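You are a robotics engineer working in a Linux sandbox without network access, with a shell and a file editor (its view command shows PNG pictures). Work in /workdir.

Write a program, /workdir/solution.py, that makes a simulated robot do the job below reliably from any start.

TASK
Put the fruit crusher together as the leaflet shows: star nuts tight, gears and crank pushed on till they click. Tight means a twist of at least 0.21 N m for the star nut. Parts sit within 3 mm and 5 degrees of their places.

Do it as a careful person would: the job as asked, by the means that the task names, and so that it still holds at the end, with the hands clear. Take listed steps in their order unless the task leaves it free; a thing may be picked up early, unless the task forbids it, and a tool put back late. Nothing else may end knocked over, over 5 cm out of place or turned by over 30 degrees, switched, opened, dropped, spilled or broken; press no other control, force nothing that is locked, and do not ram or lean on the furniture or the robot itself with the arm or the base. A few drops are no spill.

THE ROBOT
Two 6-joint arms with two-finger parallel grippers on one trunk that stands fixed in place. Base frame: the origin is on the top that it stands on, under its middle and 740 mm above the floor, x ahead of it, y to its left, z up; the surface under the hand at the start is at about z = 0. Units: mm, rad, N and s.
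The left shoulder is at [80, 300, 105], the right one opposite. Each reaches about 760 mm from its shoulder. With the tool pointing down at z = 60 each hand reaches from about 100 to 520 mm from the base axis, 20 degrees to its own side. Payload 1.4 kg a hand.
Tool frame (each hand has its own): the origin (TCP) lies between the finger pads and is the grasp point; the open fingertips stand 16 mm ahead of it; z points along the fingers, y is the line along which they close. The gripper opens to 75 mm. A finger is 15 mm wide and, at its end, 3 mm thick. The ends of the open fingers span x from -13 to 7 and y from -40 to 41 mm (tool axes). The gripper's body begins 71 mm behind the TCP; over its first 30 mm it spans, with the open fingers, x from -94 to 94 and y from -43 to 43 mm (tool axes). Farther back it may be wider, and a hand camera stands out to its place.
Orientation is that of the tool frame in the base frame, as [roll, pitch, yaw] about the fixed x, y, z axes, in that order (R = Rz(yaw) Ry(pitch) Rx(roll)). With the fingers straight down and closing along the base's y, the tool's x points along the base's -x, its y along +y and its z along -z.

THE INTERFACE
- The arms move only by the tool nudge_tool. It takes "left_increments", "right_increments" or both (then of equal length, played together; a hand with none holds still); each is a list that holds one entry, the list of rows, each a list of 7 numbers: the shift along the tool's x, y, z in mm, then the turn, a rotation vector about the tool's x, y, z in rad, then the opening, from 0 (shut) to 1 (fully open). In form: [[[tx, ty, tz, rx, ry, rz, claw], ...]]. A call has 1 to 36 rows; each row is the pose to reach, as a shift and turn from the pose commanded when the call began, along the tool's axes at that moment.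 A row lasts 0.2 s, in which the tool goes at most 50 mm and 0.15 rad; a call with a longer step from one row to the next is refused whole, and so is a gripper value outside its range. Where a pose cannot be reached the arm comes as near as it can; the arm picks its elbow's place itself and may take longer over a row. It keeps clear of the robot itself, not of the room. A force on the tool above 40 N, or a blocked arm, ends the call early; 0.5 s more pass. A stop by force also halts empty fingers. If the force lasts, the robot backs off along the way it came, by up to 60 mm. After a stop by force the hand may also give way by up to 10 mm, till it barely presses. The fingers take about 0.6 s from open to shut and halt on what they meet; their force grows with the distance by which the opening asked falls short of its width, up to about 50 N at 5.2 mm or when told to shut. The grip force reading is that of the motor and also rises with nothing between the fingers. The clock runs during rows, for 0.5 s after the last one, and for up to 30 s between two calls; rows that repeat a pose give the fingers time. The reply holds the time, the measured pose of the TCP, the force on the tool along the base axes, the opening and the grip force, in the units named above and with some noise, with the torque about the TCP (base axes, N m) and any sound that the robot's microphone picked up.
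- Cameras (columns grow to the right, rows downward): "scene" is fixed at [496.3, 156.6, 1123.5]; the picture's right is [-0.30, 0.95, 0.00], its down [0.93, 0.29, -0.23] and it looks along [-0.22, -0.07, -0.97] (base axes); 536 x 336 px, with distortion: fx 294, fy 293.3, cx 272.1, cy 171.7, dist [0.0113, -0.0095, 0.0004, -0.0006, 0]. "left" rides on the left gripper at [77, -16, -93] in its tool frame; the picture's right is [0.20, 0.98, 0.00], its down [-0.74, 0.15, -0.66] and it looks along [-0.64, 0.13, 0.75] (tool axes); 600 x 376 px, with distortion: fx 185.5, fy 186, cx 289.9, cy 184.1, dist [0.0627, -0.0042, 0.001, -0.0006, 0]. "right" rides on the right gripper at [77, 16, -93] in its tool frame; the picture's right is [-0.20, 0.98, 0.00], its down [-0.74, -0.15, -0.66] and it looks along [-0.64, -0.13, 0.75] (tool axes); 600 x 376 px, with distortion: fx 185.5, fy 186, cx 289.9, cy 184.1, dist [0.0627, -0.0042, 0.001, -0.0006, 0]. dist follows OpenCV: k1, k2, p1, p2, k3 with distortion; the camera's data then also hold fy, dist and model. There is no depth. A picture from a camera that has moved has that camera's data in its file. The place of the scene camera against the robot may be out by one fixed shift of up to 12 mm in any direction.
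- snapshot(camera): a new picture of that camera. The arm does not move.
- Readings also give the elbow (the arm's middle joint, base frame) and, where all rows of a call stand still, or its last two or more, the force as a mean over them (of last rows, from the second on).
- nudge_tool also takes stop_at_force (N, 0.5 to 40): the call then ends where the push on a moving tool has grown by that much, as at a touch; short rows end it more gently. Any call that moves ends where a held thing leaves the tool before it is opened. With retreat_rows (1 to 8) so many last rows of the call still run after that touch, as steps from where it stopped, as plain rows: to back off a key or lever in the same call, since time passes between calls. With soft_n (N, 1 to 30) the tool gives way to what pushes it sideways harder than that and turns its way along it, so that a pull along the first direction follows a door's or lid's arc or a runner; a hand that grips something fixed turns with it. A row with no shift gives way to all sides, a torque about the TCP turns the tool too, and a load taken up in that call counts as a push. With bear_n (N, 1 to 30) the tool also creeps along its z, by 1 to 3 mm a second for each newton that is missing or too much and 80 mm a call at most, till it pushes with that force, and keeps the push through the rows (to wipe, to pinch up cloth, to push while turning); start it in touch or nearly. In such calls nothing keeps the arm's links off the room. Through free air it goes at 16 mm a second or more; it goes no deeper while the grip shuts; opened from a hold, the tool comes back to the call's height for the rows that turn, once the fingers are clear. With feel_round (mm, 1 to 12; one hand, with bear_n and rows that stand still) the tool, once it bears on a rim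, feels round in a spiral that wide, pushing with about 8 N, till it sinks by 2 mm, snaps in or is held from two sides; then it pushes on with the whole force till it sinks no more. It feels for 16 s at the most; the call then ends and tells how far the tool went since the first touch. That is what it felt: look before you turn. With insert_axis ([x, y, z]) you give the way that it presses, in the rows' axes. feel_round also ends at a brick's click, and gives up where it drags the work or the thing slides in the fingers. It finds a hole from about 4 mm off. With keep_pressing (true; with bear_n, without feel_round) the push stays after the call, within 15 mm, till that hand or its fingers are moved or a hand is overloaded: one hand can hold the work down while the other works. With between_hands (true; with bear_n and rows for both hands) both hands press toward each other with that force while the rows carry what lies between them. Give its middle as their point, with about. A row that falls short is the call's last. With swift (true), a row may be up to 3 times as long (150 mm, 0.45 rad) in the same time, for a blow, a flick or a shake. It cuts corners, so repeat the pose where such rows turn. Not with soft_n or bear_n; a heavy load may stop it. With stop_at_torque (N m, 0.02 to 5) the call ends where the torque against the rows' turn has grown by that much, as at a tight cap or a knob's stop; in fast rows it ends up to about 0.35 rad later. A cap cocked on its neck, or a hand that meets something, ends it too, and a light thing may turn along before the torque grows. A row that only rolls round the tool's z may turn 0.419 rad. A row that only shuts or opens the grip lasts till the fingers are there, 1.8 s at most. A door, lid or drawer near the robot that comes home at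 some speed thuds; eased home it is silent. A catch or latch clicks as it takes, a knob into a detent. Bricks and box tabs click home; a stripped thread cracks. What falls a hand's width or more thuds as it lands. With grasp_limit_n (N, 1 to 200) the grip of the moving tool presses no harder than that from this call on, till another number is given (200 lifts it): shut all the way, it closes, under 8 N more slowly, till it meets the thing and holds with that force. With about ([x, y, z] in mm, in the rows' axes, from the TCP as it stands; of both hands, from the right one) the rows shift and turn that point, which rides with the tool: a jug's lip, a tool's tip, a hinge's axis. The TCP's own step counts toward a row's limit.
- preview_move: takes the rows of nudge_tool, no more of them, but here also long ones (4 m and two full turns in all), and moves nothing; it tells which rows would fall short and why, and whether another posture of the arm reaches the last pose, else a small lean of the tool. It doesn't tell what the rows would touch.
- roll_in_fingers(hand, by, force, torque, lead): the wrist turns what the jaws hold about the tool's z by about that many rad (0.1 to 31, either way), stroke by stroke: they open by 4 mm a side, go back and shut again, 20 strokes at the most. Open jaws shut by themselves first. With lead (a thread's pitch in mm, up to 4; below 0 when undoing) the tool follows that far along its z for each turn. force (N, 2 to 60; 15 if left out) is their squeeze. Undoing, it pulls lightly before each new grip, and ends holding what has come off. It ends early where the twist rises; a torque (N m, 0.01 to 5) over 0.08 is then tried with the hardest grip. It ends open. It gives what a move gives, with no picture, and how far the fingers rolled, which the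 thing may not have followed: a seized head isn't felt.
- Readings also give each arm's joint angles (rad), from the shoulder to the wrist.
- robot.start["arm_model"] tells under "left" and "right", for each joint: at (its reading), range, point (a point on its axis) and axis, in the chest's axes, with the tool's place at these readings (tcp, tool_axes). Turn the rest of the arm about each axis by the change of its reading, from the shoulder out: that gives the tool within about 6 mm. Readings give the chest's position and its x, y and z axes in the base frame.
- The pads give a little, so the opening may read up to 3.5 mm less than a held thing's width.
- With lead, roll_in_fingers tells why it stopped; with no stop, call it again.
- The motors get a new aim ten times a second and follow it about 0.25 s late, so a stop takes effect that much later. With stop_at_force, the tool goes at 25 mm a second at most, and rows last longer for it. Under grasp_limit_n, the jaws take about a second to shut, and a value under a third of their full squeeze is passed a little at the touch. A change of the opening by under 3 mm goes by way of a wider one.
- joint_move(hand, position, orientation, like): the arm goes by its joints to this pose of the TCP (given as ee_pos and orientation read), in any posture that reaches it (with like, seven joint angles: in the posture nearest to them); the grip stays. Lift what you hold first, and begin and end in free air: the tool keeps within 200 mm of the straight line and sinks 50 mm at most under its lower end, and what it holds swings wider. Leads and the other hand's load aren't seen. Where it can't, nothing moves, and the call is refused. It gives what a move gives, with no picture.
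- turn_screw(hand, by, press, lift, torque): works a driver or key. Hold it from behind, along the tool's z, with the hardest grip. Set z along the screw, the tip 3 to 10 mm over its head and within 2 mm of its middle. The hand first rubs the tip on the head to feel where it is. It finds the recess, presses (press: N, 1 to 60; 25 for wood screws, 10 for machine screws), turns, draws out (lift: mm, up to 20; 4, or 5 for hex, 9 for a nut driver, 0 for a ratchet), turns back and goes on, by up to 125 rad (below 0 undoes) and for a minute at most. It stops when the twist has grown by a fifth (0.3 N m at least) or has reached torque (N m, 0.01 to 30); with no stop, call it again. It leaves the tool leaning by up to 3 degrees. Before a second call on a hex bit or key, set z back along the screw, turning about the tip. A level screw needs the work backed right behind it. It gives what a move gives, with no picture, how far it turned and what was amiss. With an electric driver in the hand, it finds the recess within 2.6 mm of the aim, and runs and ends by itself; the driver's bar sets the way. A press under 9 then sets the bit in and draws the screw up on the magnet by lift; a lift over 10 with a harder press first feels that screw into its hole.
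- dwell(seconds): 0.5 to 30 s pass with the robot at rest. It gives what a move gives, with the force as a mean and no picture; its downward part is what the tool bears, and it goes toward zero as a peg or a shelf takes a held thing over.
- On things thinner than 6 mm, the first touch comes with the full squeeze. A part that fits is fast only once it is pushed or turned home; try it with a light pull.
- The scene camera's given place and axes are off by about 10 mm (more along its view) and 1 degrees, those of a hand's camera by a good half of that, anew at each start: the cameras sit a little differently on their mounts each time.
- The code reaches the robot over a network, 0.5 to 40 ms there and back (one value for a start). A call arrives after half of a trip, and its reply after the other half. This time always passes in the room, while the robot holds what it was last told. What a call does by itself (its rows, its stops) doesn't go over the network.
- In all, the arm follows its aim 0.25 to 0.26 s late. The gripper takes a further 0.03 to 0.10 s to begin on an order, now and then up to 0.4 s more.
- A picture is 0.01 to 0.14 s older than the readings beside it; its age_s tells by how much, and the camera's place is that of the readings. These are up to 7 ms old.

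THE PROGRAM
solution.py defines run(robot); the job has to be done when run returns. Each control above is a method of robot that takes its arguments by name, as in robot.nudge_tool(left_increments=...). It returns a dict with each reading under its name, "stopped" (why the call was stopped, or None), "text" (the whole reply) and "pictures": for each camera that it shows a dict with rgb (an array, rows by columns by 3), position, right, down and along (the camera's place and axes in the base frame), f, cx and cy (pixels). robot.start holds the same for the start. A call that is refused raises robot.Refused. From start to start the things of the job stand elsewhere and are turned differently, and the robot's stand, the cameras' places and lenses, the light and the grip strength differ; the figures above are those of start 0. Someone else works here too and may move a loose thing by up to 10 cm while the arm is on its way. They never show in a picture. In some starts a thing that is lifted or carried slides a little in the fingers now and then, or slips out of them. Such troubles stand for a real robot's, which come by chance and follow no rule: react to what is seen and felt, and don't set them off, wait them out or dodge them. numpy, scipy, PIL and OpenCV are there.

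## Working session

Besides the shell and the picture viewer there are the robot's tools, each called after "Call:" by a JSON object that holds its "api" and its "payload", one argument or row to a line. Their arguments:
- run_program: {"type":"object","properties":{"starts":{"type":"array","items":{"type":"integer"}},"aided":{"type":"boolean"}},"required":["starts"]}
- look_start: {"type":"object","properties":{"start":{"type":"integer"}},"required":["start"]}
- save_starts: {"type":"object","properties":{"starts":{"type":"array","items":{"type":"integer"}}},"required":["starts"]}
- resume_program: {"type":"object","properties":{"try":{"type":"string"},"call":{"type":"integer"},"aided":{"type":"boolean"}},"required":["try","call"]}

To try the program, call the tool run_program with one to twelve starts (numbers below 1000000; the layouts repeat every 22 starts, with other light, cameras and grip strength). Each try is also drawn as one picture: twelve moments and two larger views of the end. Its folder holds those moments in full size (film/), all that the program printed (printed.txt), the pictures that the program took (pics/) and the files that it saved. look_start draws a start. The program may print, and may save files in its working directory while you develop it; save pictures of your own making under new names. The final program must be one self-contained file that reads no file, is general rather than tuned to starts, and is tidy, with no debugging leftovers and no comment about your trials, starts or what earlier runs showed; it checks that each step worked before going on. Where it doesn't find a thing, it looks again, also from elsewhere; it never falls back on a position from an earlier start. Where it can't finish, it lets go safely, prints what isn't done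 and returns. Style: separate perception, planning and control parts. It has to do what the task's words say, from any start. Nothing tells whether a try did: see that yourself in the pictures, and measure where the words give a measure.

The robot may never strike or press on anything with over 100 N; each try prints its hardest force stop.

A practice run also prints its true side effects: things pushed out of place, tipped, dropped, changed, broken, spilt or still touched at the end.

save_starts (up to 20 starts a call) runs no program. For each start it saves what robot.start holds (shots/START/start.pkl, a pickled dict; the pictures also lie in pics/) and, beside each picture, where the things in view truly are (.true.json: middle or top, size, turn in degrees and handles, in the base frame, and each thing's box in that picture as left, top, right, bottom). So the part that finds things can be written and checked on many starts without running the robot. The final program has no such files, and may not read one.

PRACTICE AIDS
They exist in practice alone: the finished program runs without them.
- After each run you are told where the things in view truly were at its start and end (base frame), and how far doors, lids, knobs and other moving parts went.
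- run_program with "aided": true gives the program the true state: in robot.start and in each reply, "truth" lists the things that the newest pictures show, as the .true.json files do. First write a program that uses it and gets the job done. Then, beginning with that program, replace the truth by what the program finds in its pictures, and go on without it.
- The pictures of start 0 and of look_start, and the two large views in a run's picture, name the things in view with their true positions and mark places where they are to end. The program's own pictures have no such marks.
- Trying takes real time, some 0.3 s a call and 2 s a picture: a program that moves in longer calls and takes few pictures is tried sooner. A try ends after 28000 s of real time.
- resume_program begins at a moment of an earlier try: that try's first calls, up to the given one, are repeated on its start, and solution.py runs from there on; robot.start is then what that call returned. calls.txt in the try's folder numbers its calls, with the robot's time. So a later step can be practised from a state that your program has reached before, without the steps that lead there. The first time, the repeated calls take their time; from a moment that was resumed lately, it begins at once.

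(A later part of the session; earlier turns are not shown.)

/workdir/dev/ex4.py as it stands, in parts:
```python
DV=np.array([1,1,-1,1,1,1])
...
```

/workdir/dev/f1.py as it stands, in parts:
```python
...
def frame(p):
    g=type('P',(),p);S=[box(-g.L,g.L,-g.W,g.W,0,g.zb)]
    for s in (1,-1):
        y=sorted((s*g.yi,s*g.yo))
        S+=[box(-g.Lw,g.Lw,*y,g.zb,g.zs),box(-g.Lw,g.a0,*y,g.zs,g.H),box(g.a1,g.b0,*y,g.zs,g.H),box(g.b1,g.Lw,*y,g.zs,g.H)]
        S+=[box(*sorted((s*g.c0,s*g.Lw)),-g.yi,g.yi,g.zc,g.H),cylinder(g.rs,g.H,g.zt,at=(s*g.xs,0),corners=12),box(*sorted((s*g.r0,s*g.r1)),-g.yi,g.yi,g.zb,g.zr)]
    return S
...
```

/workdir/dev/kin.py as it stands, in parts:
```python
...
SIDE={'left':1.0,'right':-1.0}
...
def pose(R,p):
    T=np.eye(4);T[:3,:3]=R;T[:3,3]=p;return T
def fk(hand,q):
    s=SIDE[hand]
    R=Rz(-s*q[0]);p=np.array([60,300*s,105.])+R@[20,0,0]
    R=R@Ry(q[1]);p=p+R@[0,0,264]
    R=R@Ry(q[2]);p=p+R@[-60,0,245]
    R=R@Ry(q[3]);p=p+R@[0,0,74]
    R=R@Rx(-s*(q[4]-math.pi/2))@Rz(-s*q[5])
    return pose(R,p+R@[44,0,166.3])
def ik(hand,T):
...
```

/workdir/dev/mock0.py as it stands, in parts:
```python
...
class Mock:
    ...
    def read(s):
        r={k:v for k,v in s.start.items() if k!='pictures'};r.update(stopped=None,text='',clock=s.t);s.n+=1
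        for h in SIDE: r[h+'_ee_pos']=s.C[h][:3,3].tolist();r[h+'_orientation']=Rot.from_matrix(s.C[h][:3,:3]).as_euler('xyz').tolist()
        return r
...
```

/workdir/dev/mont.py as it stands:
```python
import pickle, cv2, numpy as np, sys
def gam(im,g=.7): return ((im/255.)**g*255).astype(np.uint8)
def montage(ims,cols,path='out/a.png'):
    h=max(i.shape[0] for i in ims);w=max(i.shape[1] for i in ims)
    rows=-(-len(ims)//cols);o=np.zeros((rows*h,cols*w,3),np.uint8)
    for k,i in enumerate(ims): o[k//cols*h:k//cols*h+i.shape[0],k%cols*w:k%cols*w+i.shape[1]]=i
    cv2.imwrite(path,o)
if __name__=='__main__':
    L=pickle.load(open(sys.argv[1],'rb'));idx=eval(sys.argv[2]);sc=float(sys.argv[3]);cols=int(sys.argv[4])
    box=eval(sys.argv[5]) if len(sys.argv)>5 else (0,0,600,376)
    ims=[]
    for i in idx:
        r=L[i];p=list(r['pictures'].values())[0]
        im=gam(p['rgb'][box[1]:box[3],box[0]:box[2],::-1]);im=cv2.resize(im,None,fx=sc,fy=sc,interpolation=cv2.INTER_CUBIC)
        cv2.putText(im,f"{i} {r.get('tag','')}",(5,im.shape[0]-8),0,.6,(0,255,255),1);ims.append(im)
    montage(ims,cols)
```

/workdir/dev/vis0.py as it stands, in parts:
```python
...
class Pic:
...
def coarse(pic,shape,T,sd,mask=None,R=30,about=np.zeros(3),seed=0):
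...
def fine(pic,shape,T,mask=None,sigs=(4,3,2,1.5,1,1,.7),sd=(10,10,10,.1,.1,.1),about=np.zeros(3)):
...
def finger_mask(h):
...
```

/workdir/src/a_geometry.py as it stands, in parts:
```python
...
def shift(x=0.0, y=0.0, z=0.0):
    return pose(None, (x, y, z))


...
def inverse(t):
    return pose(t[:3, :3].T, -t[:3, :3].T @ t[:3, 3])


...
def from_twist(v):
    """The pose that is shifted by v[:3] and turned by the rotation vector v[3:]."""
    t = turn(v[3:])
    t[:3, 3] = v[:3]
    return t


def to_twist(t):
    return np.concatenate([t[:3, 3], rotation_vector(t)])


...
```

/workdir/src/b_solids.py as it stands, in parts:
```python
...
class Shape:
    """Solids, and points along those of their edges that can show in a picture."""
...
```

```bash
cd /workdir
export OMP_NUM_THREADS=1 OPENBLAS_NUM_THREADS=1; cat > dev/g1.py <<'E'
import pickle,sys
sys.path.insert(0,'/workdir/dev')
from kin import *
np.set_printoptions(precision=1,suppress=True,linewidth=200)
def meas(r,h): return pose(Rot.from_euler('xyz',r[h+'_orientation']).as_matrix(),r[h+'_ee_pos'])
def joints(r,h): return np.array(r[h+'_joint angles'])[[0,1,3,4,5,6]]
q0=np.array([.4,.25,1.3,1.2,1.4,.5]);DV=np.array([1,1,-1,1,1,1])
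L,FR,st=pickle.load(open('/workdir/runs/008_start13/log.pkl','rb'))
for h,tag,q,r in FR[:65]:
    print(h[0],tag,round((q-q0)[0]*1000),(joints(r,h)-q0)*1000*DV,(ik(h,meas(r,h))-joints(r,h))*1000,r[h+'_wrist_force'])
for s in (13,17,12,34,35,39):
    L,FR,st=pickle.load(open(f'/workdir/runs/008_start{s}/log.pkl','rb'))
    for H in SIDE:
        E=np.array([(joints(r,h)-q)*1000*DV for h,tag,q,r in FR if h==H and tag=='ramp'])
        up=E[[5,6,7,29,30,31]].mean(0);dn=E[17:24].mean(0)
        print(s,H,'band',(dn-up)/2,'mid',(dn+up)/2*DV)
E
python dev/g1.py
```

```text
l first 0 [-11.   7.   3.   1.   5. -15.] [ 0.4  0.4 -2.2  2.5  0.1 -0.6] [-3.1, 0.4, -1.7]
l wait 0 [-11.   7.   3.   1.   5. -15.] [ 0.4  0.4 -2.2  2.5  0.1 -0.6] [-3.8, 0.4, -1.5]
l wait 0 [-11.   7.   3.   1.   5. -15.] [ 0.7  0.8 -3.1  2.8  0.5  0.6] [-3.0, 2.4, -1.4]
l ramp 5 [ -9.   7.   3.  -1.   5. -13.] [-0.1 -0.1 -1.2  1.   0.1 -0.5] [-2.6, 2.5, -1.6]
l ramp 10 [ 0. 10.  8.  6.  7. -8.] [-0.6 -0.4  0.6 -1.6 -1.2  0.5] [0.1, 2.3, -0.2]
l ramp 15 [ 3. 10.  8.  8.  5.  3.] [-0.4  1.5 -2.1  1.1  0.3 -0.4] [-1.5, 1.2, -0.7]
l ramp 20 [12. 15. 14. 18. 15. 11.] [ 0.2 -0.5  1.7 -2.2  0.6  1.7] [-6.1, 4.5, -5.8]
l ramp 25 [15. 15. 14. 16. 15. 17.] [ 0.3  0.5  0.6  0.7 -0.1 -0.9] [-4.2, 2.8, -3.0]
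l ramp 30 [22. 24. 24. 27. 19. 17.] [-0.1  0.4 -1.   2.   0.2  1.2] [-3.9, 2.9, -3.1]
l ramp 35 [24. 24. 24. 27. 22. 25.] [ 1.5  1.1 -2.6  3.1  1.2 -0.7] [-5.5, 4.3, -4.4]
l ramp 40 [33. 31. 33. 34. 29. 32.] [-0.8 -0.4  1.6  0.5  0.6  0.8] [-3.8, 2.4, -3.1]
l ramp 35 [29. 33. 35. 36. 28. 32.] [ 1.   0.3 -0.9  2.2 -0.2 -0.9] [-1.5, 0.9, -0.3]
l ramp 30 [28. 33. 35. 36. 28. 32.] [-0.7 -0.8  1.7 -0.8 -0.1  0.2] [-4.0, 1.4, -3.3]
l ramp 25 [26. 31. 35. 34. 28. 32.] [ 0.4  0.7  1.2 -0.8  0.5 -0.2] [2.5, -2.9, 1.7]
l ramp 20 [24. 33. 33. 32. 26. 25.] [-0.6  0.7 -2.7  2.2 -0.3 -0.7] [2.0, -2.0, 1.7]
l ramp 15 [21. 31. 26. 25. 22. 20.] [-0.7 -0.2 -2.   1.4 -0.6 -0.6] [4.0, -2.9, 3.5]
l ramp 10 [14. 26. 19. 20. 19. 20.] [-0.9  0.6 -0.9  1.5  0.9  0.3] [3.7, -2.2, 3.2]
l ramp 5 [12. 15.  7.  8. 12. 15.] [-0.6 -1.4  2.  -0.2  1.4 -1. ] [9.2, -3.0, 5.7]
l ramp 0 [ 8. 15.  7.  8. 12. 11.] [ 1.4  0.4 -1.1  1.4  0.7  1.2] [3.0, -2.3, 1.7]
l ramp -5 [-2.  8.  1. -1.  0.  1.] [ 1.2 -1.   2.2 -1.2  0.7  1.3] [3.6, -3.4, 2.5]
l ramp -10 [-6.  8.  1.  1.  0. -3.] [-0.1 -0.3  0.8 -1.7 -1.2  0.4] [0.2, -1.3, -0.8]
l ramp -15 [ -9.   0.  -7. -11.  -5. -10.] [-0.7 -1.9  0.4 -0.7 -0.   0.5] [4.3, -2.6, 2.4]
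l ramp -20 [-13.   0.  -7. -11.  -5. -13.] [-0.4 -1.3 -0.5  0.2 -1.5 -0. ] [3.9, -1.7, 2.0]
l ramp -25 [-21. -11. -19. -20. -16. -20.] [-1.4  1.  -1.1 -0.1 -1.6  0.9] [3.7, -2.4, 2.3]
l ramp -30 [-25. -11. -18. -20. -18. -22.] [-0.1  0.1  0.6  0.6 -0.7  0.3] [3.1, -0.6, 0.9]
l ramp -35 [-32. -20. -25. -27. -28. -29.] [-0.3  0.6  0.4 -0.9 -1.2  0.4] [4.7, -2.5, 3.1]
l ramp -40 [-32. -27. -30. -31. -28. -32.] [-0.4  0.1  1.5 -1.6 -1.7 -1.6] [4.6, -1.9, 2.8]
l ramp -35 [-32. -27. -32. -31. -28. -31.] [ 0.4  0.9 -1.7 -0.1 -1.4  0.3] [5.0, -2.7, 2.7]
l ramp -30 [-28. -28. -39. -36. -28. -31.] [-0.9  1.1 -3.5  2.6 -0.6 -0.9] [3.0, -1.4, 2.5]
l ramp -25 [-26. -28. -37. -31. -28. -31.] [-1.   1.  -0.7  1.  -0.1  0.6] [-1.0, 0.6, -1.0]
l ramp -20 [-25. -28. -37. -31. -28. -24.] [ 0.9 -0.   0.7 -0.6  0.  -0.6] [-0.2, 1.4, -1.7]
l ramp -15 [-20. -23. -26. -22. -28. -24.] [ 1.5 -0.4  1.   0.8  0.3  0.6] [-3.5, 1.5, -3.5]
l ramp -10 [-13. -21. -25. -20. -18. -15.] [ 0.6  0.5 -3.2  0.9  1.4  0.1] [-5.0, 3.2, -5.0]
l ramp -5 [ -7. -14. -12. -10.  -7.  -8.] [ 0.1  1.  -1.6  1.4 -0.8 -0.9] [-4.5, 2.4, -3.5]
l ramp 0 [ -2. -14. -12. -10.  -7.  -4.] [-0.2 -0.9  0.8  0.   1.  -0.5] [0.8, -0.8, 1.4]
l off 30 [28. 21. 19. 22. 26. 22.] [-0.8 -0.4 -0.3  1.2 -0.9  0.1] [-4.2, 2.7, -2.9]
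l dither 0 [ 3.  8.  7.  1.  3. -1.] [-0.2 -0.6  1.1 -0.5 -0.5  1. ] [2.9, 0.1, 2.4]
l off 30 [29. 21. 24. 27. 29. 25.] [ 1.1 -0.3 -1.5  1.2 -0.1 -0.6] [-7.0, 3.1, -6.5]
l dither 0 [ 0.  1. -0.  4.  0. -4.] [-1.3  1.1 -0.8  2.2 -0.8  0.1] [1.7, 0.1, 1.4]
l off -30 [-26. -20. -25. -22. -19. -25.] [-1.1  0.3  0.8 -1.4  0.3  0.5] [3.8, -2.3, 2.4]
l dither 0 [ 0. -2. -4.  1.  3. -3.] [-0.2 -0.3 -0.4 -0.7  1.4  0.6] [-1.5, 1.0, -0.4]
l off -30 [-26. -16. -28. -29. -23. -20.] [-1.1  0.2 -0.4  1.3  1.1 -0.7] [4.4, -2.6, 2.6]
l dither 0 [ 3. -2. -7. -4.  0.  1.] [-0.3 -1.4  1.4 -1.6  1.   0.9] [-2.8, 1.0, -1.7]
l off 40 [35. 21. 12. 20. 31. 36.] [ 0.6 -0.1 -1.   1.1 -0.  -0.5] [-5.4, 3.1, -4.2]
l ('come', 1) 0 [ 7. 19. 14. 10.  8. 10.] [ 0.2  0.3  1.1 -1.3  0.4  0.4] [1.9, -1.8, 0.9]
l wait 0 [ 7. 19. 14. 10.  8. 10.] [ 0.2  0.3  1.1 -1.3  0.4  0.4] [3.9, -2.3, 2.3]
l off 40 [42. 26. 29. 36. 42. 36.] [-1.4 -0.6  1.1 -1.2 -1.4 -1.6] [-4.2, 3.8, -2.9]
l ('come', 2) 0 [ 7. 21. 14. 11. 14.  8.] [ 0.9 -0.5  1.7 -2.7  0.1  0.3] [2.7, -1.6, 1.1]
l wait 0 [ 7. 21. 14. 10. 14.  8.] [ 0.9 -0.3  1.1 -1.3  0.1  0.3] [3.8, -1.7, 0.8]
l off 40 [35. 21. 14. 23. 35. 34.] [ 0.2  1.1 -1.   1.5  0.2  0.7] [-4.4, 3.2, -2.7]
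l ('come', 6) 0 [ 7. 14.  8.  4. 10. 11.] [-0.6 -1.6  0.4 -0.  -0.1 -0.4] [6.8, -4.1, 4.5]
l wait 0 [ 7. 14.  8.  4. 10. 11.] [-0.7 -1.1  0.1  0.5 -0.3  0.6] [4.4, -2.2, 3.0]
l off -40 [-32. -25. -25. -25. -26. -32.] [ 0.5 -0.4 -1.4  0.1  1.   0.7] [2.8, -3.1, 1.6]
l ('come', 1) 0 [  1. -16. -14.  -4.   1.  -4.] [-1.1 -0.2  1.  -2.  -0.7 -1.9] [0.1, 1.5, -0.5]
l wait 0 [  1. -16. -14.  -4.   0.  -6.] [-0.9 -0.1  0.8 -2.   0.4  0.4] [-3.0, 3.1, -2.1]
l off -40 [-30. -25. -28. -31. -30. -29.] [ 0.1  1.   1.3 -0.2  0.  -1.7] [4.6, -2.4, 1.4]
l ('come', 2) 0 [  0. -16. -18. -13.  -5.  -3.] [-0.2 -1.3  1.7 -1.3 -1.9 -0.3] [-4.8, 3.6, -4.2]
l wait 0 [  0. -16. -18. -13.  -5.  -3.] [-0.2 -1.3  1.7 -1.3 -1.9 -0.3] [-5.9, 3.2, -3.3]
l off -40 [-28. -27. -32. -34. -28. -29.] [-1.3  1.9 -1.2  1.5 -1.3 -1.4] [4.6, -2.5, 3.7]
l ('come', 6) 0 [ -4. -13. -11. -10.  -5.  -4.] [ 0.1 -1.   3.4 -2.8  0.5 -0.6] [-2.0, 1.9, -1.3]
l wait 0 [ -4. -11. -11. -10.  -5.  -4.] [-0.1 -1.1  0.8 -0.5 -0.5 -0.4] [-2.5, 1.1, -1.6]
l back 529 [ 537. -365. -433. -132.  307.  120.] [ 0.6  1.  -0.4  1.5  0.9  1.5] [1.2, -3.7, 2.5]
l back 529 [ 520. -383. -454. -141.  288.  100.] [-0.2  1.5 -1.3  1.5 -0.4  1.8] [-1.5, 3.8, -3.4]
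l back -200 [ -192.  -484.  -573.   -34.  -505. -2368.] [ 0.5  0.7 -1.1  0.7  0.8  1.1] [2.4, -1.2, 2.2]
l back -200 [ -206.  -498.  -595.   -39.  -524. -2387.] [ 0.7  1.2 -0.8  0.6  0.9 -1.2] [-2.9, 0.4, -2.7]
13 left band [ 5.4 13.1  9.8  7.5  9.7  6.9] mid [-0.1  3.1 -0.2  0.5  1.  -0.3]
13 right band [ 6.6 13.2 10.8  9.4  9.7  7. ] mid [ 1.   2.2  2.4 -1.4  1.   0.7]
17 left band [ 4.7 12.9 10.3  7.   7.8  6.5] mid [-0.3  3.8 -0.6  1.8  1.  -2. ]
17 right band [ 4.6 13.6 11.4  9.8  8.3  6.3] mid [ 0.6  3.3  1.1  0.6  1.7 -0.9]
12 left band [ 5.4 11.9  7.5  4.8  9.2  8.2] mid [ 0.6  0.4  4.5 -2.8  3.   2. ]
12 right band [ 3.2 14.8 11.2  7.3  5.9  4.9] mid [-0.1  3.1  0.5  1.1  1.1  0.2]
34 left band [ 4.8 13.8 12.4  9.3  8.3  6.2] mid [ 0.2  2.3  0.4  1.7  1.8 -0.3]
34 right band [ 3.7 14.7 11.7 10.2  8.2  4.7] mid [ 0.4  2.4 -0.3  0.7  1.5 -0.4]
35 left band [ 6.8 12.7  9.7  6.7 10.1  7.9] mid [-0.1  2.7  2.  -1.   0.1  0.7]
35 right band [ 5.8 13.3 10.7  9.5  7.7  6.9] mid [ 1.1  2.1  2.  -0.8  1.2  0.7]
39 left band [ 5.2 13.9 10.1  7.   7.5  7.1] mid [-2.2  1.4  3.4  0.4 -2.2 -2.2]
39 right band [ 4.6 14.4 12.2  9.6  7.5  5.9] mid [-1.   1.4  0.9  2.4 -0.3  0.1]
```

```bash
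cd /workdir; export OMP_NUM_THREADS=1 OPENBLAS_NUM_THREADS=1; cat > dev/g2.py <<'E'
import pickle,sys
sys.path.insert(0,'/workdir/dev')
from kin import *
np.set_printoptions(precision=1,suppress=True,linewidth=200)
def meas(r,h): return pose(Rot.from_euler('xyz',r[h+'_orientation']).as_matrix(),r[h+'_ee_pos'])
def joints(r,h): return np.array(r[h+'_joint angles'])[[0,1,3,4,5,6]]
def jacm(h,q):
    T=fk(h,q);J=[]
    for e in np.eye(6):
        U=fk(h,q+e*1e-5);J.append(np.r_[(U[:3,3]-T[:3,3])/1e3,Rot.from_matrix(U[:3,:3]@T[:3,:3].T).as_rotvec()]/1e-5)
    return np.array(J)
q0=np.array([.4,.25,1.3,1.2,1.4,.5]);DV=np.array([1,1,-1,1,1,1])
A=[];Tq=[];tags=[]
for s in (13,17,12,34,35,39):
    L,FR,st=pickle.load(open(f'/workdir/runs/008_start{s}/log.pkl','rb'))
    for h,tag,q,r in FR:
        tau=jacm(h,joints(r,h))@np.r_[r[h+'_wrist_force'],r[h+'_ft_torque']];A.append(q-joints(r,h));Tq.append(tau);tags.append(str(tag))
A=np.array(A);Tq=np.array(Tq);tags=np.array(tags)
k=(Tq*A).sum(0)/(A*A).sum(0);print('k',k,'corr',[np.corrcoef(Tq[:,j],A[:,j])[0,1].round(2) for j in range(6)])
for i in range(3,30): print(A[i]*1000*DV,-Tq[i]*100*DV)
D=A[tags=='dither'].reshape(-1,2,6);print('dither rms',np.sqrt((D**2).mean(0))*1000)
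for t in ("('come', 1)","('come', 2)","('come', 6)",'back'):
    a=A[tags==t];sg=np.sign((a*DV).sum(1))[:,None]*DV;print(t,(a*sg).mean(0)*1000,a.mean(0)*1000,((a-a.mean(0))*sg).std(0)*1000)
E
python dev/g2.py
```

```text
k [  -0.5   33.1 -111.8  103.1    8.8  -21.8] corr [np.float64(-0.01), np.float64(0.7), np.float64(-0.73), np.float64(0.67), np.float64(0.57), np.float64(-0.81)]
[14. -2.  2.  6. -0. 18.] [ 29.7 -28.1 103.1 -85.6 -23.6  18.8]
[10.  0.  2.  4.  3. 18.] [ 71.9   1.2  17.9 -18.2 -33.1  17.2]
[12.  5.  7.  7. 10. 12.] [  6.8  -2.4  44.8 -39.7  -8.3  11.6]
[8. 5. 6. 2. 5. 9.] [  21.5 -139.1  287.3 -193.8  -35.7   35.4]
[10. 10. 11.  9. 10.  8.] [   1.8  -63.6  169.5 -128.6  -13.5   23.2]
[ 8.  6.  6.  3. 11. 13.] [   5.   -66.6  165.1 -120.4  -13.9   28. ]
[11. 11. 11.  8. 13. 10.] [  21.   -96.8  237.8 -174.7  -27.5   34.3]
[ 7.  9.  7.  6. 11.  8.] [  -6.9  -73.5  163.8 -117.5  -11.9   23. ]
[ 6.  2. -0. -1.  7.  3.] [  4.5   0.3  41.6 -45.7  -1.8  -1.3]
[ 2. -3. -5. -6.  2. -2.] [ -31.2  -85.5  168.2 -115.5   -2.7    8. ]
[ -1.  -6. -10.  -9.  -3.  -7.] [ -40.9   34.  -109.7   91.3   20.9  -17.3]
[ -4. -13. -13. -12.  -6.  -5.] [-20.3  35.7 -90.2  66.   13.6 -15.7]
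[ -6. -16. -11. -10.  -7.  -5.] [  -8.6   81.8 -178.8  124.3   18.8  -24.8]
[ -4. -16.  -9. -10.  -9. -10.] [   5.8   77.2 -162.7  111.6   10.5  -19.1]
[ -7. -10.  -2.  -3.  -7. -10.] [  91.8  115.9 -321.9  243.5   -6.5  -33.6]
[ -8. -15.  -7.  -8. -12. -11.] [  -7.9   26.7 -108.4   90.     8.7  -20.7]
[ -3. -13.  -6.  -4.  -5.  -6.] [ -37.    41.4 -143.   111.3   24.6  -24.6]
[ -4. -18. -11. -11. -10.  -7.] [-28.7 -38.1  15.2   8.6   2.2 -12.2]
[ -6. -15.  -8.  -4. -10.  -5.] [   2.2   37.6 -148.9  121.8    7.3  -20.4]
[ -7. -20. -13.  -9. -15.  -7.] [  24.1   31.9 -127.6  105.8   -2.8  -16. ]
[ -4. -14.  -6.  -5.  -9.  -5.] [  -4.9   40.6 -137.2  108.3    9.1  -17.8]
[ -5. -19. -12. -10. -12.  -8.] [ 44.9   0.9 -74.9  72.6 -15.5 -10.4]
[ -3. -15. -10.  -8.  -7.  -6.] [   9.2   52.3 -169.4  127.5    9.7  -22. ]
[ -8. -13. -10.  -9. -12.  -8.] [  29.5   50.1 -161.9  125.6    0.1  -19.7]
[-3. -8. -3. -4. -7. -4.] [   2.    40.6 -170.   140.1   11.2  -15.7]
[-2. -2.  9.  6. -2.  1.] [   8.1   57.3 -127.8   87.3    6.9   -8.4]
[ 1.  3. 12.  6.  3.  6.] [ -2.7 -23.5  47.3 -30.1  -6.5   9.2]
dither rms [[1.5 3.6 5.2 2.8 2.9 2.1]
 [1.4 3.5 4.2 2.4 2.1 2.2]]
('come', 1) [ 4.9 14.8  9.9  6.6  5.6  6.5] [-1.  -0.4 -3.   0.2 -2.7 -0.1] [1.8 2.7 5.5 3.6 2.9 2.3]
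('come', 2) [ 4.5 16.3 12.3  9.3  7.8  7.4] [-0.5 -2.5 -0.5 -0.6 -1.   0.1] [2.1 2.5 3.9 3.2 2.5 2.2]
('come', 6) [ 5.  12.8  9.5  8.   7.9  6.8] [-0.1 -2.9  0.5 -1.4 -0.8 -0.8] [1.8 3.2 4.2 3.5 2.2 2.1]
back [ 5.3 10.3  9.3  5.8  6.4  7.1] [-0.7 -3.3  2.3 -1.7 -1.3  0.4] [3.3 4.2 5.4 4.  3.6 3.9]
```

```bash
cd /workdir; export OMP_NUM_THREADS=1 OPENBLAS_NUM_THREADS=1; cat > dev/g3.py <<'E'
exec(open('/workdir/dev/g2.py').read().split('A=[];Tq')[0])
def tw(A,B): return np.r_[A[:3,3]-B[:3,3],Rot.from_matrix(A[:3,:3]@B[:3,:3].T).as_rotvec()*1000]
L,FR,st=pickle.load(open(f'/workdir/runs/008_start34/log.pkl','rb'))
for h,tag,q,r in FR[2:36]: print(tw(fk(h,q),fk(h,q0)),tw(meas(r,h),fk(h,q)),(joints(r,h)-q0)*1000*DV,r[h+'_wrist_force'],r[h+'_ft_torque'])
D=[];C=[]
for s in (13,17,12,34,35,39):
    L,FR,st=pickle.load(open(f'/workdir/runs/008_start{s}/log.pkl','rb'))
    D+=[tw(meas(r,h),fk(h,q)) for h,tag,q,r in FR if tag=='dither']
D=np.array(D).reshape(-1,2,6);print(D.mean(0),D.std(0))
E
python dev/g3.py
```

```text
[0. 0. 0. 0. 0. 0.] [-3.7  4.9 -0.3 11.9 -1.1 -5.5] [ -4. -18. -19.   3.   7. -13.] [-3.8, 0.9, -2.5] [0.09, 0.0, 0.0]
[-0.5 -1.2 -0.8  4.8  4.3  1.5] [-1.   4.3  0.2  4.1 -4.7  1.3] [-2. -7. -9.  3.  7. -3.] [-2.6, 2.0, -1.4] [0.1, -0.03, -0.06]
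[-0.9 -2.4 -1.5  9.7  8.5  2.9] [-0.6  3.2  0.2 -1.3 -4.9 -3.2] [ 3.  0. -4.  4.  7. -1.] [-4.1, 1.7, -3.2] [0.03, -0.06, -0.07]
[-1.4 -3.7 -2.3 14.6 12.7  4.3] [-0.2  2.  -0.3 -1.9 -3.6 -9.4] [10.  8.  3.  8.  8.  1.] [-4.1, 2.9, -3.7] [0.0, -0.05, -0.12]
[-1.9 -4.9 -3.  19.5 16.8  5.8] [-0.7  2.1  0.6 -7.4 -2.7 -6.8] [12. 10.  7. 13. 10. 10.] [-2.4, 2.5, -1.9] [0.01, -0.01, -0.08]
[-2.4 -6.1 -3.8 24.5 20.9  7.2] [-1.7  1.7  0.7 -2.6 -6.7 -5.7] [22. 10.  8. 15. 24. 17.] [-4.2, 3.0, -3.4] [-0.05, -0.04, -0.12]
[-2.9 -7.3 -4.5 29.5 24.9  8.6] [-1.   2.1  0.6 -6.1 -7.5 -4.7] [24. 15. 10. 18. 22. 20.] [-4.2, 3.0, -4.0] [-0.02, -0.04, -0.07]
[-3.4 -8.5 -5.3 34.6 28.8 10. ] [-1.5  1.7  1.4 -3.2 -3.5 -2.9] [31. 24. 26. 34. 31. 31.] [-7.8, 4.5, -5.5] [-0.05, -0.06, -0.12]
[-3.9 -9.7 -6.  39.7 32.7 11.4] [-1.4  1.7  2.3 -8.3 -7.4 -4.3] [35. 24. 26. 34. 31. 32.] [-1.9, 1.5, 0.0] [-0.02, 0.0, -0.07]
[-3.4 -8.5 -5.3 34.6 28.8 10. ] [-1.8  0.5  1.5 -3.4 -1.5 -2.9] [35. 26. 26. 34. 31. 32.] [-2.4, 2.1, -2.2] [-0.04, -0.02, -0.09]
[-2.9 -7.3 -4.5 29.5 24.9  8.6] [-1.7  0.4  0.9 -0.3  2.2  0. ] [31. 24. 26. 34. 31. 32.] [-2.0, 0.2, -1.3] [0.0, 0.01, -0.01]
[-2.4 -6.1 -3.8 24.5 20.9  7.2] [-1.5 -0.3  0.1  3.   4.   5. ] [28. 24. 26. 30. 28. 32.] [-0.2, -0.6, 1.6] [0.05, 0.03, 0.06]
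[-1.9 -4.9 -3.  19.5 16.8  5.8] [-1.  -1.1 -1.4  7.3  4.9  2.1] [26. 24. 21. 23. 28. 27.] [7.3, -3.6, 4.0] [0.1, -0.04, 0.01]
[-1.4 -3.7 -2.3 14.6 12.7  4.3] [-0.  -0.7 -2.2 12.3  9.1  6.6] [21. 24. 21. 23. 28. 25.] [2.6, -1.3, 1.9] [-0.01, 0.02, 0.05]
[-0.9 -2.4 -1.5  9.7  8.5  2.9] [-0.3 -1.8 -3.2 13.8  8.8  8.1] [21. 21. 14. 15. 24. 22.] [4.6, -2.3, 2.3] [0.1, 0.03, 0.08]
[-0.5 -1.2 -0.8  4.8  4.3  1.5] [ 0.  -1.5 -3.6 15.2  8.7  6.5] [14. 19. 14. 13. 21. 15.] [1.9, -2.3, -0.4] [0.02, -0.01, 0.11]
[0. 0. 0. 0. 0. 0.] [ 0.4 -1.7 -3.   8.6 10.7  5. ] [ 5. 14.  8.  6.  8. 10.] [2.9, -2.0, 1.8] [0.04, 0.05, 0.09]
[ 0.5  1.2  0.8 -4.8 -4.3 -1.5] [ 0.  -2.5 -3.6 13.4 15.   6.4] [ 5. 14.  8.  6.  8.  8.] [2.5, -1.8, 0.8] [0.03, 0.04, 0.08]
[ 0.9  2.4  1.5 -9.5 -8.8 -2.9] [ 1.1 -1.6 -3.6 10.8 15.6  5.8] [-4. 10.  7.  3. -2. -1.] [5.5, -3.1, 3.6] [0.07, 0.06, 0.09]
[  1.3   3.7   2.3 -14.2 -13.2  -4.4] [ 0.3 -2.1 -2.4 14.6 10.9  4.9] [-6.  0. -2. -4. -2. -6.] [4.4, -3.0, 3.1] [0.07, 0.04, 0.05]
[  1.8   4.9   3.  -18.9 -17.7  -5.9] [ 0.8 -1.3 -3.  16.6 13.1  3.6] [-14.   0.  -2.  -4.  -7. -15.] [4.0, -2.9, 3.2] [0.03, 0.04, 0.11]
[  2.2   6.1   3.8 -23.5 -22.3  -7.4] [ 1.1 -0.3 -3.2  7.  14.1  3. ] [-25.  -7. -12. -13. -21. -22.] [5.3, -3.0, 2.9] [0.09, 0.05, 0.08]
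[  2.6   7.4   4.5 -28.1 -27.   -9. ] [ 0.4 -0.3 -3.4 11.4 11.7  4.3] [-26. -18. -25. -24. -21. -25.] [4.2, -2.1, 2.8] [0.05, 0.02, 0.04]
[  3.    8.6   5.3 -32.6 -31.7 -10.5] [ 0.7 -0.5 -3.8 13.3 14.   3. ] [-32. -20. -25. -24. -25. -31.] [8.1, -4.4, 4.9] [0.1, 0.08, 0.15]
[  3.4   9.9   6.  -37.1 -36.4 -12. ] [ 0.5 -0.9 -3.  13.2  8.2  3.9] [-33. -27. -32. -32. -26. -34.] [-0.3, -1.0, 0.0] [0.07, 0.14, 0.03]
[  3.    8.6   5.3 -32.6 -31.7 -10.5] [ 0.7  0.2 -2.2  8.5  5.4  1.4] [-33. -27. -32. -32. -26. -34.] [1.6, -1.3, 2.0] [0.06, 0.01, 0.0]
[  2.6   7.4   4.5 -28.1 -27.   -9. ] [ 1.2  1.  -1.5  4.2 -1.2 -0.2] [-32. -28. -32. -32. -26. -34.] [2.5, -0.8, 2.8] [0.06, 0.01, 0.01]
[  2.2   6.1   3.8 -23.5 -22.3  -7.4] [ 0.9  1.4 -0.7  1.5 -5.7 -4.1] [-28. -27. -32. -32. -26. -34.] [-0.3, 1.9, -0.2] [-0.02, 0.01, -0.07]
[  1.8   4.9   3.  -18.9 -17.7  -5.9] [-0.8  2.2 -0.6 -1.2 -1.  -1.8] [-25. -27. -30. -24. -23. -27.] [-3.0, 2.3, -2.5] [-0.07, -0.06, -0.06]
[  1.3   3.7   2.3 -14.2 -13.2  -4.4] [-0.8  2.5  0.2 -5.9 -5.5 -3.3] [-23. -27. -32. -25. -23. -24.] [-2.9, 2.0, -1.4] [0.01, 0.01, -0.12]
[ 0.9  2.4  1.5 -9.5 -8.8 -2.9] [-0.3  1.8  0.3 -7.6 -2.6 -3.7] [-18. -18. -21. -17. -21. -18.] [-7.6, 4.3, -6.2] [-0.17, -0.01, -0.05]
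[ 0.5  1.2  0.8 -4.8 -4.3 -1.5] [ 0.1  0.4  0.4 -2.5 -7.9 -3.5] [ -6. -13. -16. -15.  -5. -10.] [-5.4, 3.2, -3.0] [-0.06, -0.07, -0.04]
[0. 0. 0. 0. 0. 0.] [-0.4  0.9  1.2 -7.8 -7.3 -4. ] [ -4. -11. -12. -10.  -7.  -4.] [-2.9, 0.3, -1.0] [-0.04, -0.04, -0.03]
[-2.9 -7.3 -4.5 29.5 24.9  8.6] [ -0.7   2.    0.4  -8.   -7.7 -11.1] [24. 17. 14. 18. 21. 17.] [-3.6, 3.2, -2.8] [-0.05, -0.04, -0.09]
[[-0.4  0.1 -1.  -0.   1.9 -0.2]
 [-0.3  0.1 -0.7 -0.6  2.6 -0.4]] [[0.7 0.4 1.1 3.3 3.6 1.8]
 [0.8 0.6 0.7 2.1 2.3 2.3]]
```

```bash
cd /workdir/dev; export OMP_NUM_THREADS=1 OPENBLAS_NUM_THREADS=1; cat > g4.py <<'E'
from vis0 import *
from f1 import frame
import time
par=dict(L=108,W=75,zb=7,yi=50.3,yo=62,Lw=105.3,zs=69,H=104.3,a0=-32.65,a1=-11.35,b0=11.35,b1=32.65,c0=85,zc=94,rs=3.15,zt=116,xs=95,r0=68.5,r1=72.5,zr=13)
sh=Shape(frame(par),4)
if __name__=='__main__':
  for s in map(int,sys.argv[1:]):
    L,FR,st=pickle.load(open(f'/workdir/runs/008_start{s}/log.pkl','rb'));out=[];t0=time.time()
    c=[t['centre'] for t in st['truth'] if t['name']=='crusher frame'][0];F=shift(c[0],c[1],12)
    for r in L:
        h=list(r['pictures'])[0];pic=Pic(r['pictures'][h]);m=finger_mask(h);T=inverse(pic.T)@F;best=(None,0)
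        for k in range(5):
            b=fine(pic,sh,coarse(pic,sh,T,[6,6,6,.04,.04,.04],m,seed=k),m)
            if b[1]>best[1]: best=b
            if best[1]>.7: break
        out.append(dict(h=h,tag=r['tag'],cam=F@inverse(best[0]),rep=pic.T,inl=best[1],read=r['read'],cmd=r['cmd'][h],F=F))
    print(s,np.round([o['inl'] for o in out],2),time.time()-t0)
    pickle.dump(out,open(f'/workdir/out/g4_{s}.pkl','wb'))
E
python g4.py 12 13 17 & python g4.py 34 35 39; wait
```

```text
12 [0.78 0.79 0.81 0.88 0.89 0.89 0.89 0.89 0.9  0.78 0.86 0.9  0.88 0.76 0.88 0.83 0.88 0.89 0.83 0.9  0.87 0.88 0.88 0.76 0.76 0.75 0.79 0.79 0.79 0.75 0.87 0.87 0.82 0.81 0.82 0.87 0.86 0.91 0.77
 0.91] 5.287584066390991
13 [0.83 0.84 0.82 0.8  0.79 0.78 0.81 0.8  0.81 0.83 0.83 0.79 0.87 0.75 0.8  0.79 0.8  0.82 0.73 0.86 0.83 0.81 0.85 0.93 0.92 0.93 0.85 0.85 0.86 0.85 0.74 0.94 0.85 0.87 0.85 0.93 0.86 0.9  0.75
 0.9 ] 5.474785566329956
17 [0.82 0.84 0.87 0.89 0.9  0.91 0.79 0.78 0.79 0.79 0.86 0.81 0.87 0.49 0.85 0.82 0.84 0.84 0.88 0.88 0.84 0.83 0.84 0.85 0.85 0.82 0.84 0.87 0.88 0.84 0.84 0.83 0.84 0.84 0.72 0.75 0.76 0.79 0.8
 0.84] 5.979706048965454
34 [0.86 0.86 0.88 0.86 0.84 0.83 0.87 0.85 0.91 0.92 0.71 0.89 0.86 0.9  0.84 0.87 0.81 0.84 0.76 0.84 0.7  0.73 0.73 0.79 0.8  0.81 0.75 0.82 0.74 0.75 0.68 0.68 0.72 0.74 0.75 0.71 0.73 0.68 0.84
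 0.8 ] 9.19038462638855
35 [0.67 0.68 0.67 0.83 0.82 0.84 0.76 0.75 0.74 0.74 0.87 0.83 0.76 0.78 0.87 0.75 0.78 0.77 0.9  0.83 0.78 0.78 0.81 0.83 0.83 0.85 0.79 0.84 0.77 0.78 0.73 0.76 0.79 0.83 0.8  0.68 0.81 0.8  0.87
 0.73] 9.24691891670227
39 [0.71 0.72 0.77 0.72 0.7  0.72 0.76 0.77 0.77 0.74 0.72 0.76 0.74 0.78 0.7  0.71 0.83 0.72 0.76 0.69 0.79 0.82 0.77 0.76 0.75 0.78 0.83 0.81 0.81 0.76 0.77 0.75 0.76 0.82 0.81 0.7  0.76 0.74 0.71
 0.77] 6.885516166687012
```

```bash
cd /workdir/dev; export OMP_NUM_THREADS=1 OPENBLAS_NUM_THREADS=1; cat > g5.py <<'E'
from vis0 import *
import kin
from scipy.optimize import least_squares
np.set_printoptions(precision=1)
def meas(r,h): return pose(Rotation.from_euler('xyz',r[h+'_orientation']).as_matrix(),r[h+'_ee_pos'])
def joints(r,h): return np.array(r[h+'_joint angles'])[[0,1,3,4,5,6]]
D={}
for s in (12,13,17,34,35,39):
    for o in pickle.load(open(f'/workdir/out/g4_{s}.pkl','rb')):
        if o['inl']>.6: D.setdefault((s,o['h']),[]).append(o)
if __name__=='__main__':
  for key in ((13,'left'),(12,'right')):
    h=key[1];Ms=np.array([to_twist(inverse(meas(o['read'],h))@o['rep']) for o in D[key]]);M=from_twist(Ms.mean(0));print(key,Ms.mean(0),Ms.std(0)*[1,1,1,1e3,1e3,1e3])
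    for o in D[key]:
        q=kin.ik(h,o['rep']@inverse(M));qt=kin.ik(h,o['cam']@inverse(M))
        print(o['tag'][0][0],np.round(q,2).tolist(),(qt-q)*1e3,(o['cmd']-q)*1e3)
E
python g5.py
```

```text
(13, 'left') [ 77.7 -15.7 -94.2  -0.6  -0.5   1.3] [0.6 0.4 0.2 0.6 1.  0.6]
v [0.92, -0.11, 1.72, 1.07, 1.69, 0.6] [ 14.6  -2.5  18.5 -36.6  11.4  -3.5] [  4.8 -16.2  21.3  -9.4   6.5   8.9]
b [0.93, -0.11, 1.73, 1.07, 1.71, 0.62] [ 21.3  -3.6  19.8 -37.4  16.4  -0.3] [ -4.3 -12.9  14.7  -6.2  -6.3  -4.4]
b [0.92, -0.13, 1.75, 1.06, 1.69, 0.6] [ 14.5  -2.2  17.4 -35.8  13.8  -3.2] [11.9  5.7 -7.3  4.4 12.3 14. ]
v [0.21, -0.23, 1.87, 1.16, 0.9, -1.87] [ 37.  -30.6  19.3 -38.8  16.2  27.2] [ -7.8  -5.5  10.8   8.1 -13.9 -12.8]
b [0.21, -0.23, 1.87, 1.17, 0.9, -1.87] [ 36.3 -29.6  19.8 -38.5  14.   24.8] [ -7.1  -3.5   5.7   1.4 -10.9 -12.9]
b [0.19, -0.25, 1.9, 1.16, 0.88, -1.89] [ 29.7 -31.1  19.  -38.   13.5  23.3] [  6.3  11.3 -17.9   8.5   7.7   6.5]
v [0.81, -0.09, 1.67, 1.16, 1.67, -1.25] [ 41.5   6.4   6.4 -23.9  21.2  21.6] [  5.5   7.8 -10.7   5.5   8.7  10.4]
b [0.81, -0.07, 1.65, 1.18, 1.69, -1.23] [ 48.3   7.1   7.8 -26.   24.3  23.3] [ -4.  -11.9  12.5  -9.2  -4.5  -8.9]
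b [0.81, -0.1, 1.67, 1.16, 1.68, -1.24] [ 42.7   6.6   6.  -23.5  23.2  22. ] [  5.6   9.7 -11.9   6.8   5.6   8.7]
v [0.44, -0.1, 1.63, 1.34, 1.26, -1.13] [ 38.3  -9.5  11.8 -34.7  17.5  19.2] [ -4.7 -16.3  -5.9   5.   -9.2   8.7]
v [0.75, -0.07, 1.3, 1.37, 1.73, -1.57] [ 54.8   8.1   3.4 -16.8  32.5  28.6] [ 5.8  0.9 -6.1  5.1  5.  -9.1]
v [1.25, -0.05, 1.62, 1.23, 1.99, 0.34] [ 27.5  16.    3.6 -23.7  21.6  10.5] [ 6.2 10.3  3.6 -4.1 12.1  9.2]
v [0.46, 0.12, 1.39, 1.31, 1.16, 0.38] [ 15.9 -16.4  33.  -50.2  13.   -0.2] [-2.5  4.4 -8.8  7.3 -8.   6.9]
v [0.81, -0.22, 1.69, 1.16, 1.72, -1.1] [ 46.6  10.2  -0.5 -18.1  28.8  26.4] [  6.8 -12.4  12.6  -6.7  10.   -3.4]
v [1.15, -0.28, 1.36, 1.44, 2.1, 1.51] [ 44.8  -1.1  13.8 -10.2  33.8  18.8] [13.2 -5.  -2.8  8.7 15.8 15.7]
v [0.51, -0.08, 1.32, 1.43, 1.29, -1.79] [ 63.3 -11.8  12.3 -31.   38.4  35.2] [ -8.1  -0.8   3.3  -4.6 -12.5 -11.6]
v [1.08, -0.25, 1.67, 1.4, 1.86, 0.54] [ 39.2  10.4   4.4 -18.7  23.9  20.8] [ 12.1 -12.7  14.2   3.8  11.3  13.4]
v [0.46, -0.29, 1.73, 1.26, 1.1, -1.72] [ 57.3 -14.8   9.  -33.9  31.8  33.6] [-10.3  -4.2   7.   -4.  -11.1 -12.9]
v [0.96, -0.03, 1.62, 1.29, 2.05, -0.43] [ 28.1  11.8   1.4 -18.6  13.5  17. ] [ 7.5  2.8 -2.7  3.8  7.9  7.8]
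v [0.61, -0.06, 1.61, 1.41, 1.25, -1.8] [ 53.1 -14.5  21.1 -41.9  20.4  38.9] [ -7.3  -4.5   0.    7.7 -15.  -11.8]
(12, 'right') [ 77.4  15.9 -93.7  -0.5  -0.6   1.7] [0.4 0.3 0.2 1.  1.  0.5]
v [1.07, -0.1, 1.7, 0.87, 1.99, 1.76] [ 10.8 -27.2  15.2  40.3   4.3  64.2] [11.  -9.6  9.6 -5.1 15.2 13.8]
b [1.08, -0.09, 1.7, 0.88, 2.01, 1.77] [ 15.7 -28.4  18.2  37.2   4.6  66.1] [ -0.5 -18.   16.9 -12.1  -3.6  -0.6]
b [1.07, -0.11, 1.72, 0.87, 2.0, 1.77] [ 11.3 -28.5  16.7  38.5   5.8  64.5] [ 6.   4.9 -3.   1.2  6.3  5.5]
v [0.32, -0.28, 2.14, 0.63, 0.91, -0.41] [-61.9  10.7 -28.3  84.  -40.4  -7. ] [ -1.3 -10.8   9.6  -5.2  -5.2  -7.9]
b [0.33, -0.28, 2.14, 0.63, 0.91, -0.41] [-64.6  11.3 -27.9  84.1 -41.6  -9.1] [ -3.  -11.5  12.6  -8.4  -3.5  -1.1]
b [0.32, -0.29, 2.16, 0.62, 0.9, -0.42] [-69.   11.4 -28.7  84.8 -42.6 -10.7] [ 3.4  3.6 -7.7  0.5  3.9  9. ]
v [0.96, -0.19, 1.76, 0.8, 1.55, -1.08] [-37.6   2.2 -40.4  72.2 -31.9  31.3] [  4.5   9.4 -14.5  10.1   7.8  -4.4]
b [0.96, -0.17, 1.73, 0.81, 1.56, -1.08] [-29.4   5.2 -43.1  73.7 -26.4  31. ] [ -3.8 -11.8   8.3  -4.9  -5.8   0.3]
b [0.95, -0.19, 1.75, 0.8, 1.55, -1.09] [-37.1   3.7 -42.3  73.8 -29.6  28.8] [  5.8   8.  -11.4   8.1   7.6  10.2]
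v [0.38, -0.25, 1.88, 0.91, 0.98, -1.42] [-48.3  32.2 -67.1  94.3 -26.2   3.5] [-2.5 -7.8  8.4  4.5 -8.5 -4. ]
v [0.3, -0.07, 1.56, 1.42, 0.99, 1.36] [-38.3 -14.7 -11.3  56.2 -16.6  22.9] [-3.2  3.3 -2.5  3.6  2.6  4.5]
v [0.71, -0.1, 1.61, 1.18, 1.46, 0.56] [-42.2 -10.6 -19.2  60.3 -25.8  22.9] [  8.8 -11.3   9.3  -9.   10.3  -1.9]
v [0.5, -0.01, 1.34, 1.4, 1.17, 0.55] [-48.5  -0.5 -25.8  65.8 -27.8  12.2] [-5.7  3.7 -5.4  5.9 -6.6 -7.6]
v [1.27, -0.25, 1.7, 1.06, 1.84, 0.59] [-14.4 -22.2  -6.2  56.4 -13.2  43.1] [ 7.8 -5.8  7.5 -6.3 12.   8.8]
v [1.18, -0.1, 1.39, 1.28, 2.03, 1.55] [ 19.6 -29.5  15.6  39.    7.   67. ] [ 1.4  6.8 -5.2  5.5  5.1  3. ]
v [0.68, -0.09, 1.77, 0.85, 1.21, 0.95] [-30.2 -25.4   6.9  50.2 -15.5  34.1] [-2.5  5.8 13.1 -7.  -8.1 -6.3]
v [1.25, -0.24, 1.86, 1.25, 1.7, -1.27] [-30.   18.8 -56.4  66.8  -9.3  38.9] [ 6.1 -6.   8.1  5.5  9.9 -1.5]
v [0.95, 0.15, 1.23, 1.25, 1.4, 0.25] [-31.5  -2.5 -24.2  62.1 -19.2  26.9] [-3.5  9.5 -8.7 -2.8 -8.9  7.6]
v [0.99, -0.16, 1.72, 1.26, 1.89, 1.46] [ 10.  -25.3  -1.6  47.9   4.   68.5] [ 4.2 -5.1  4.8  4.5  6.   9.6]
v [0.63, 0.2, 1.33, 1.29, 1.1, -0.95] [-38.5  34.4 -76.7  89.7 -11.2  19.5] [ -3.3   9.8 -11.4   4.6  -8.2  -1.4]
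```

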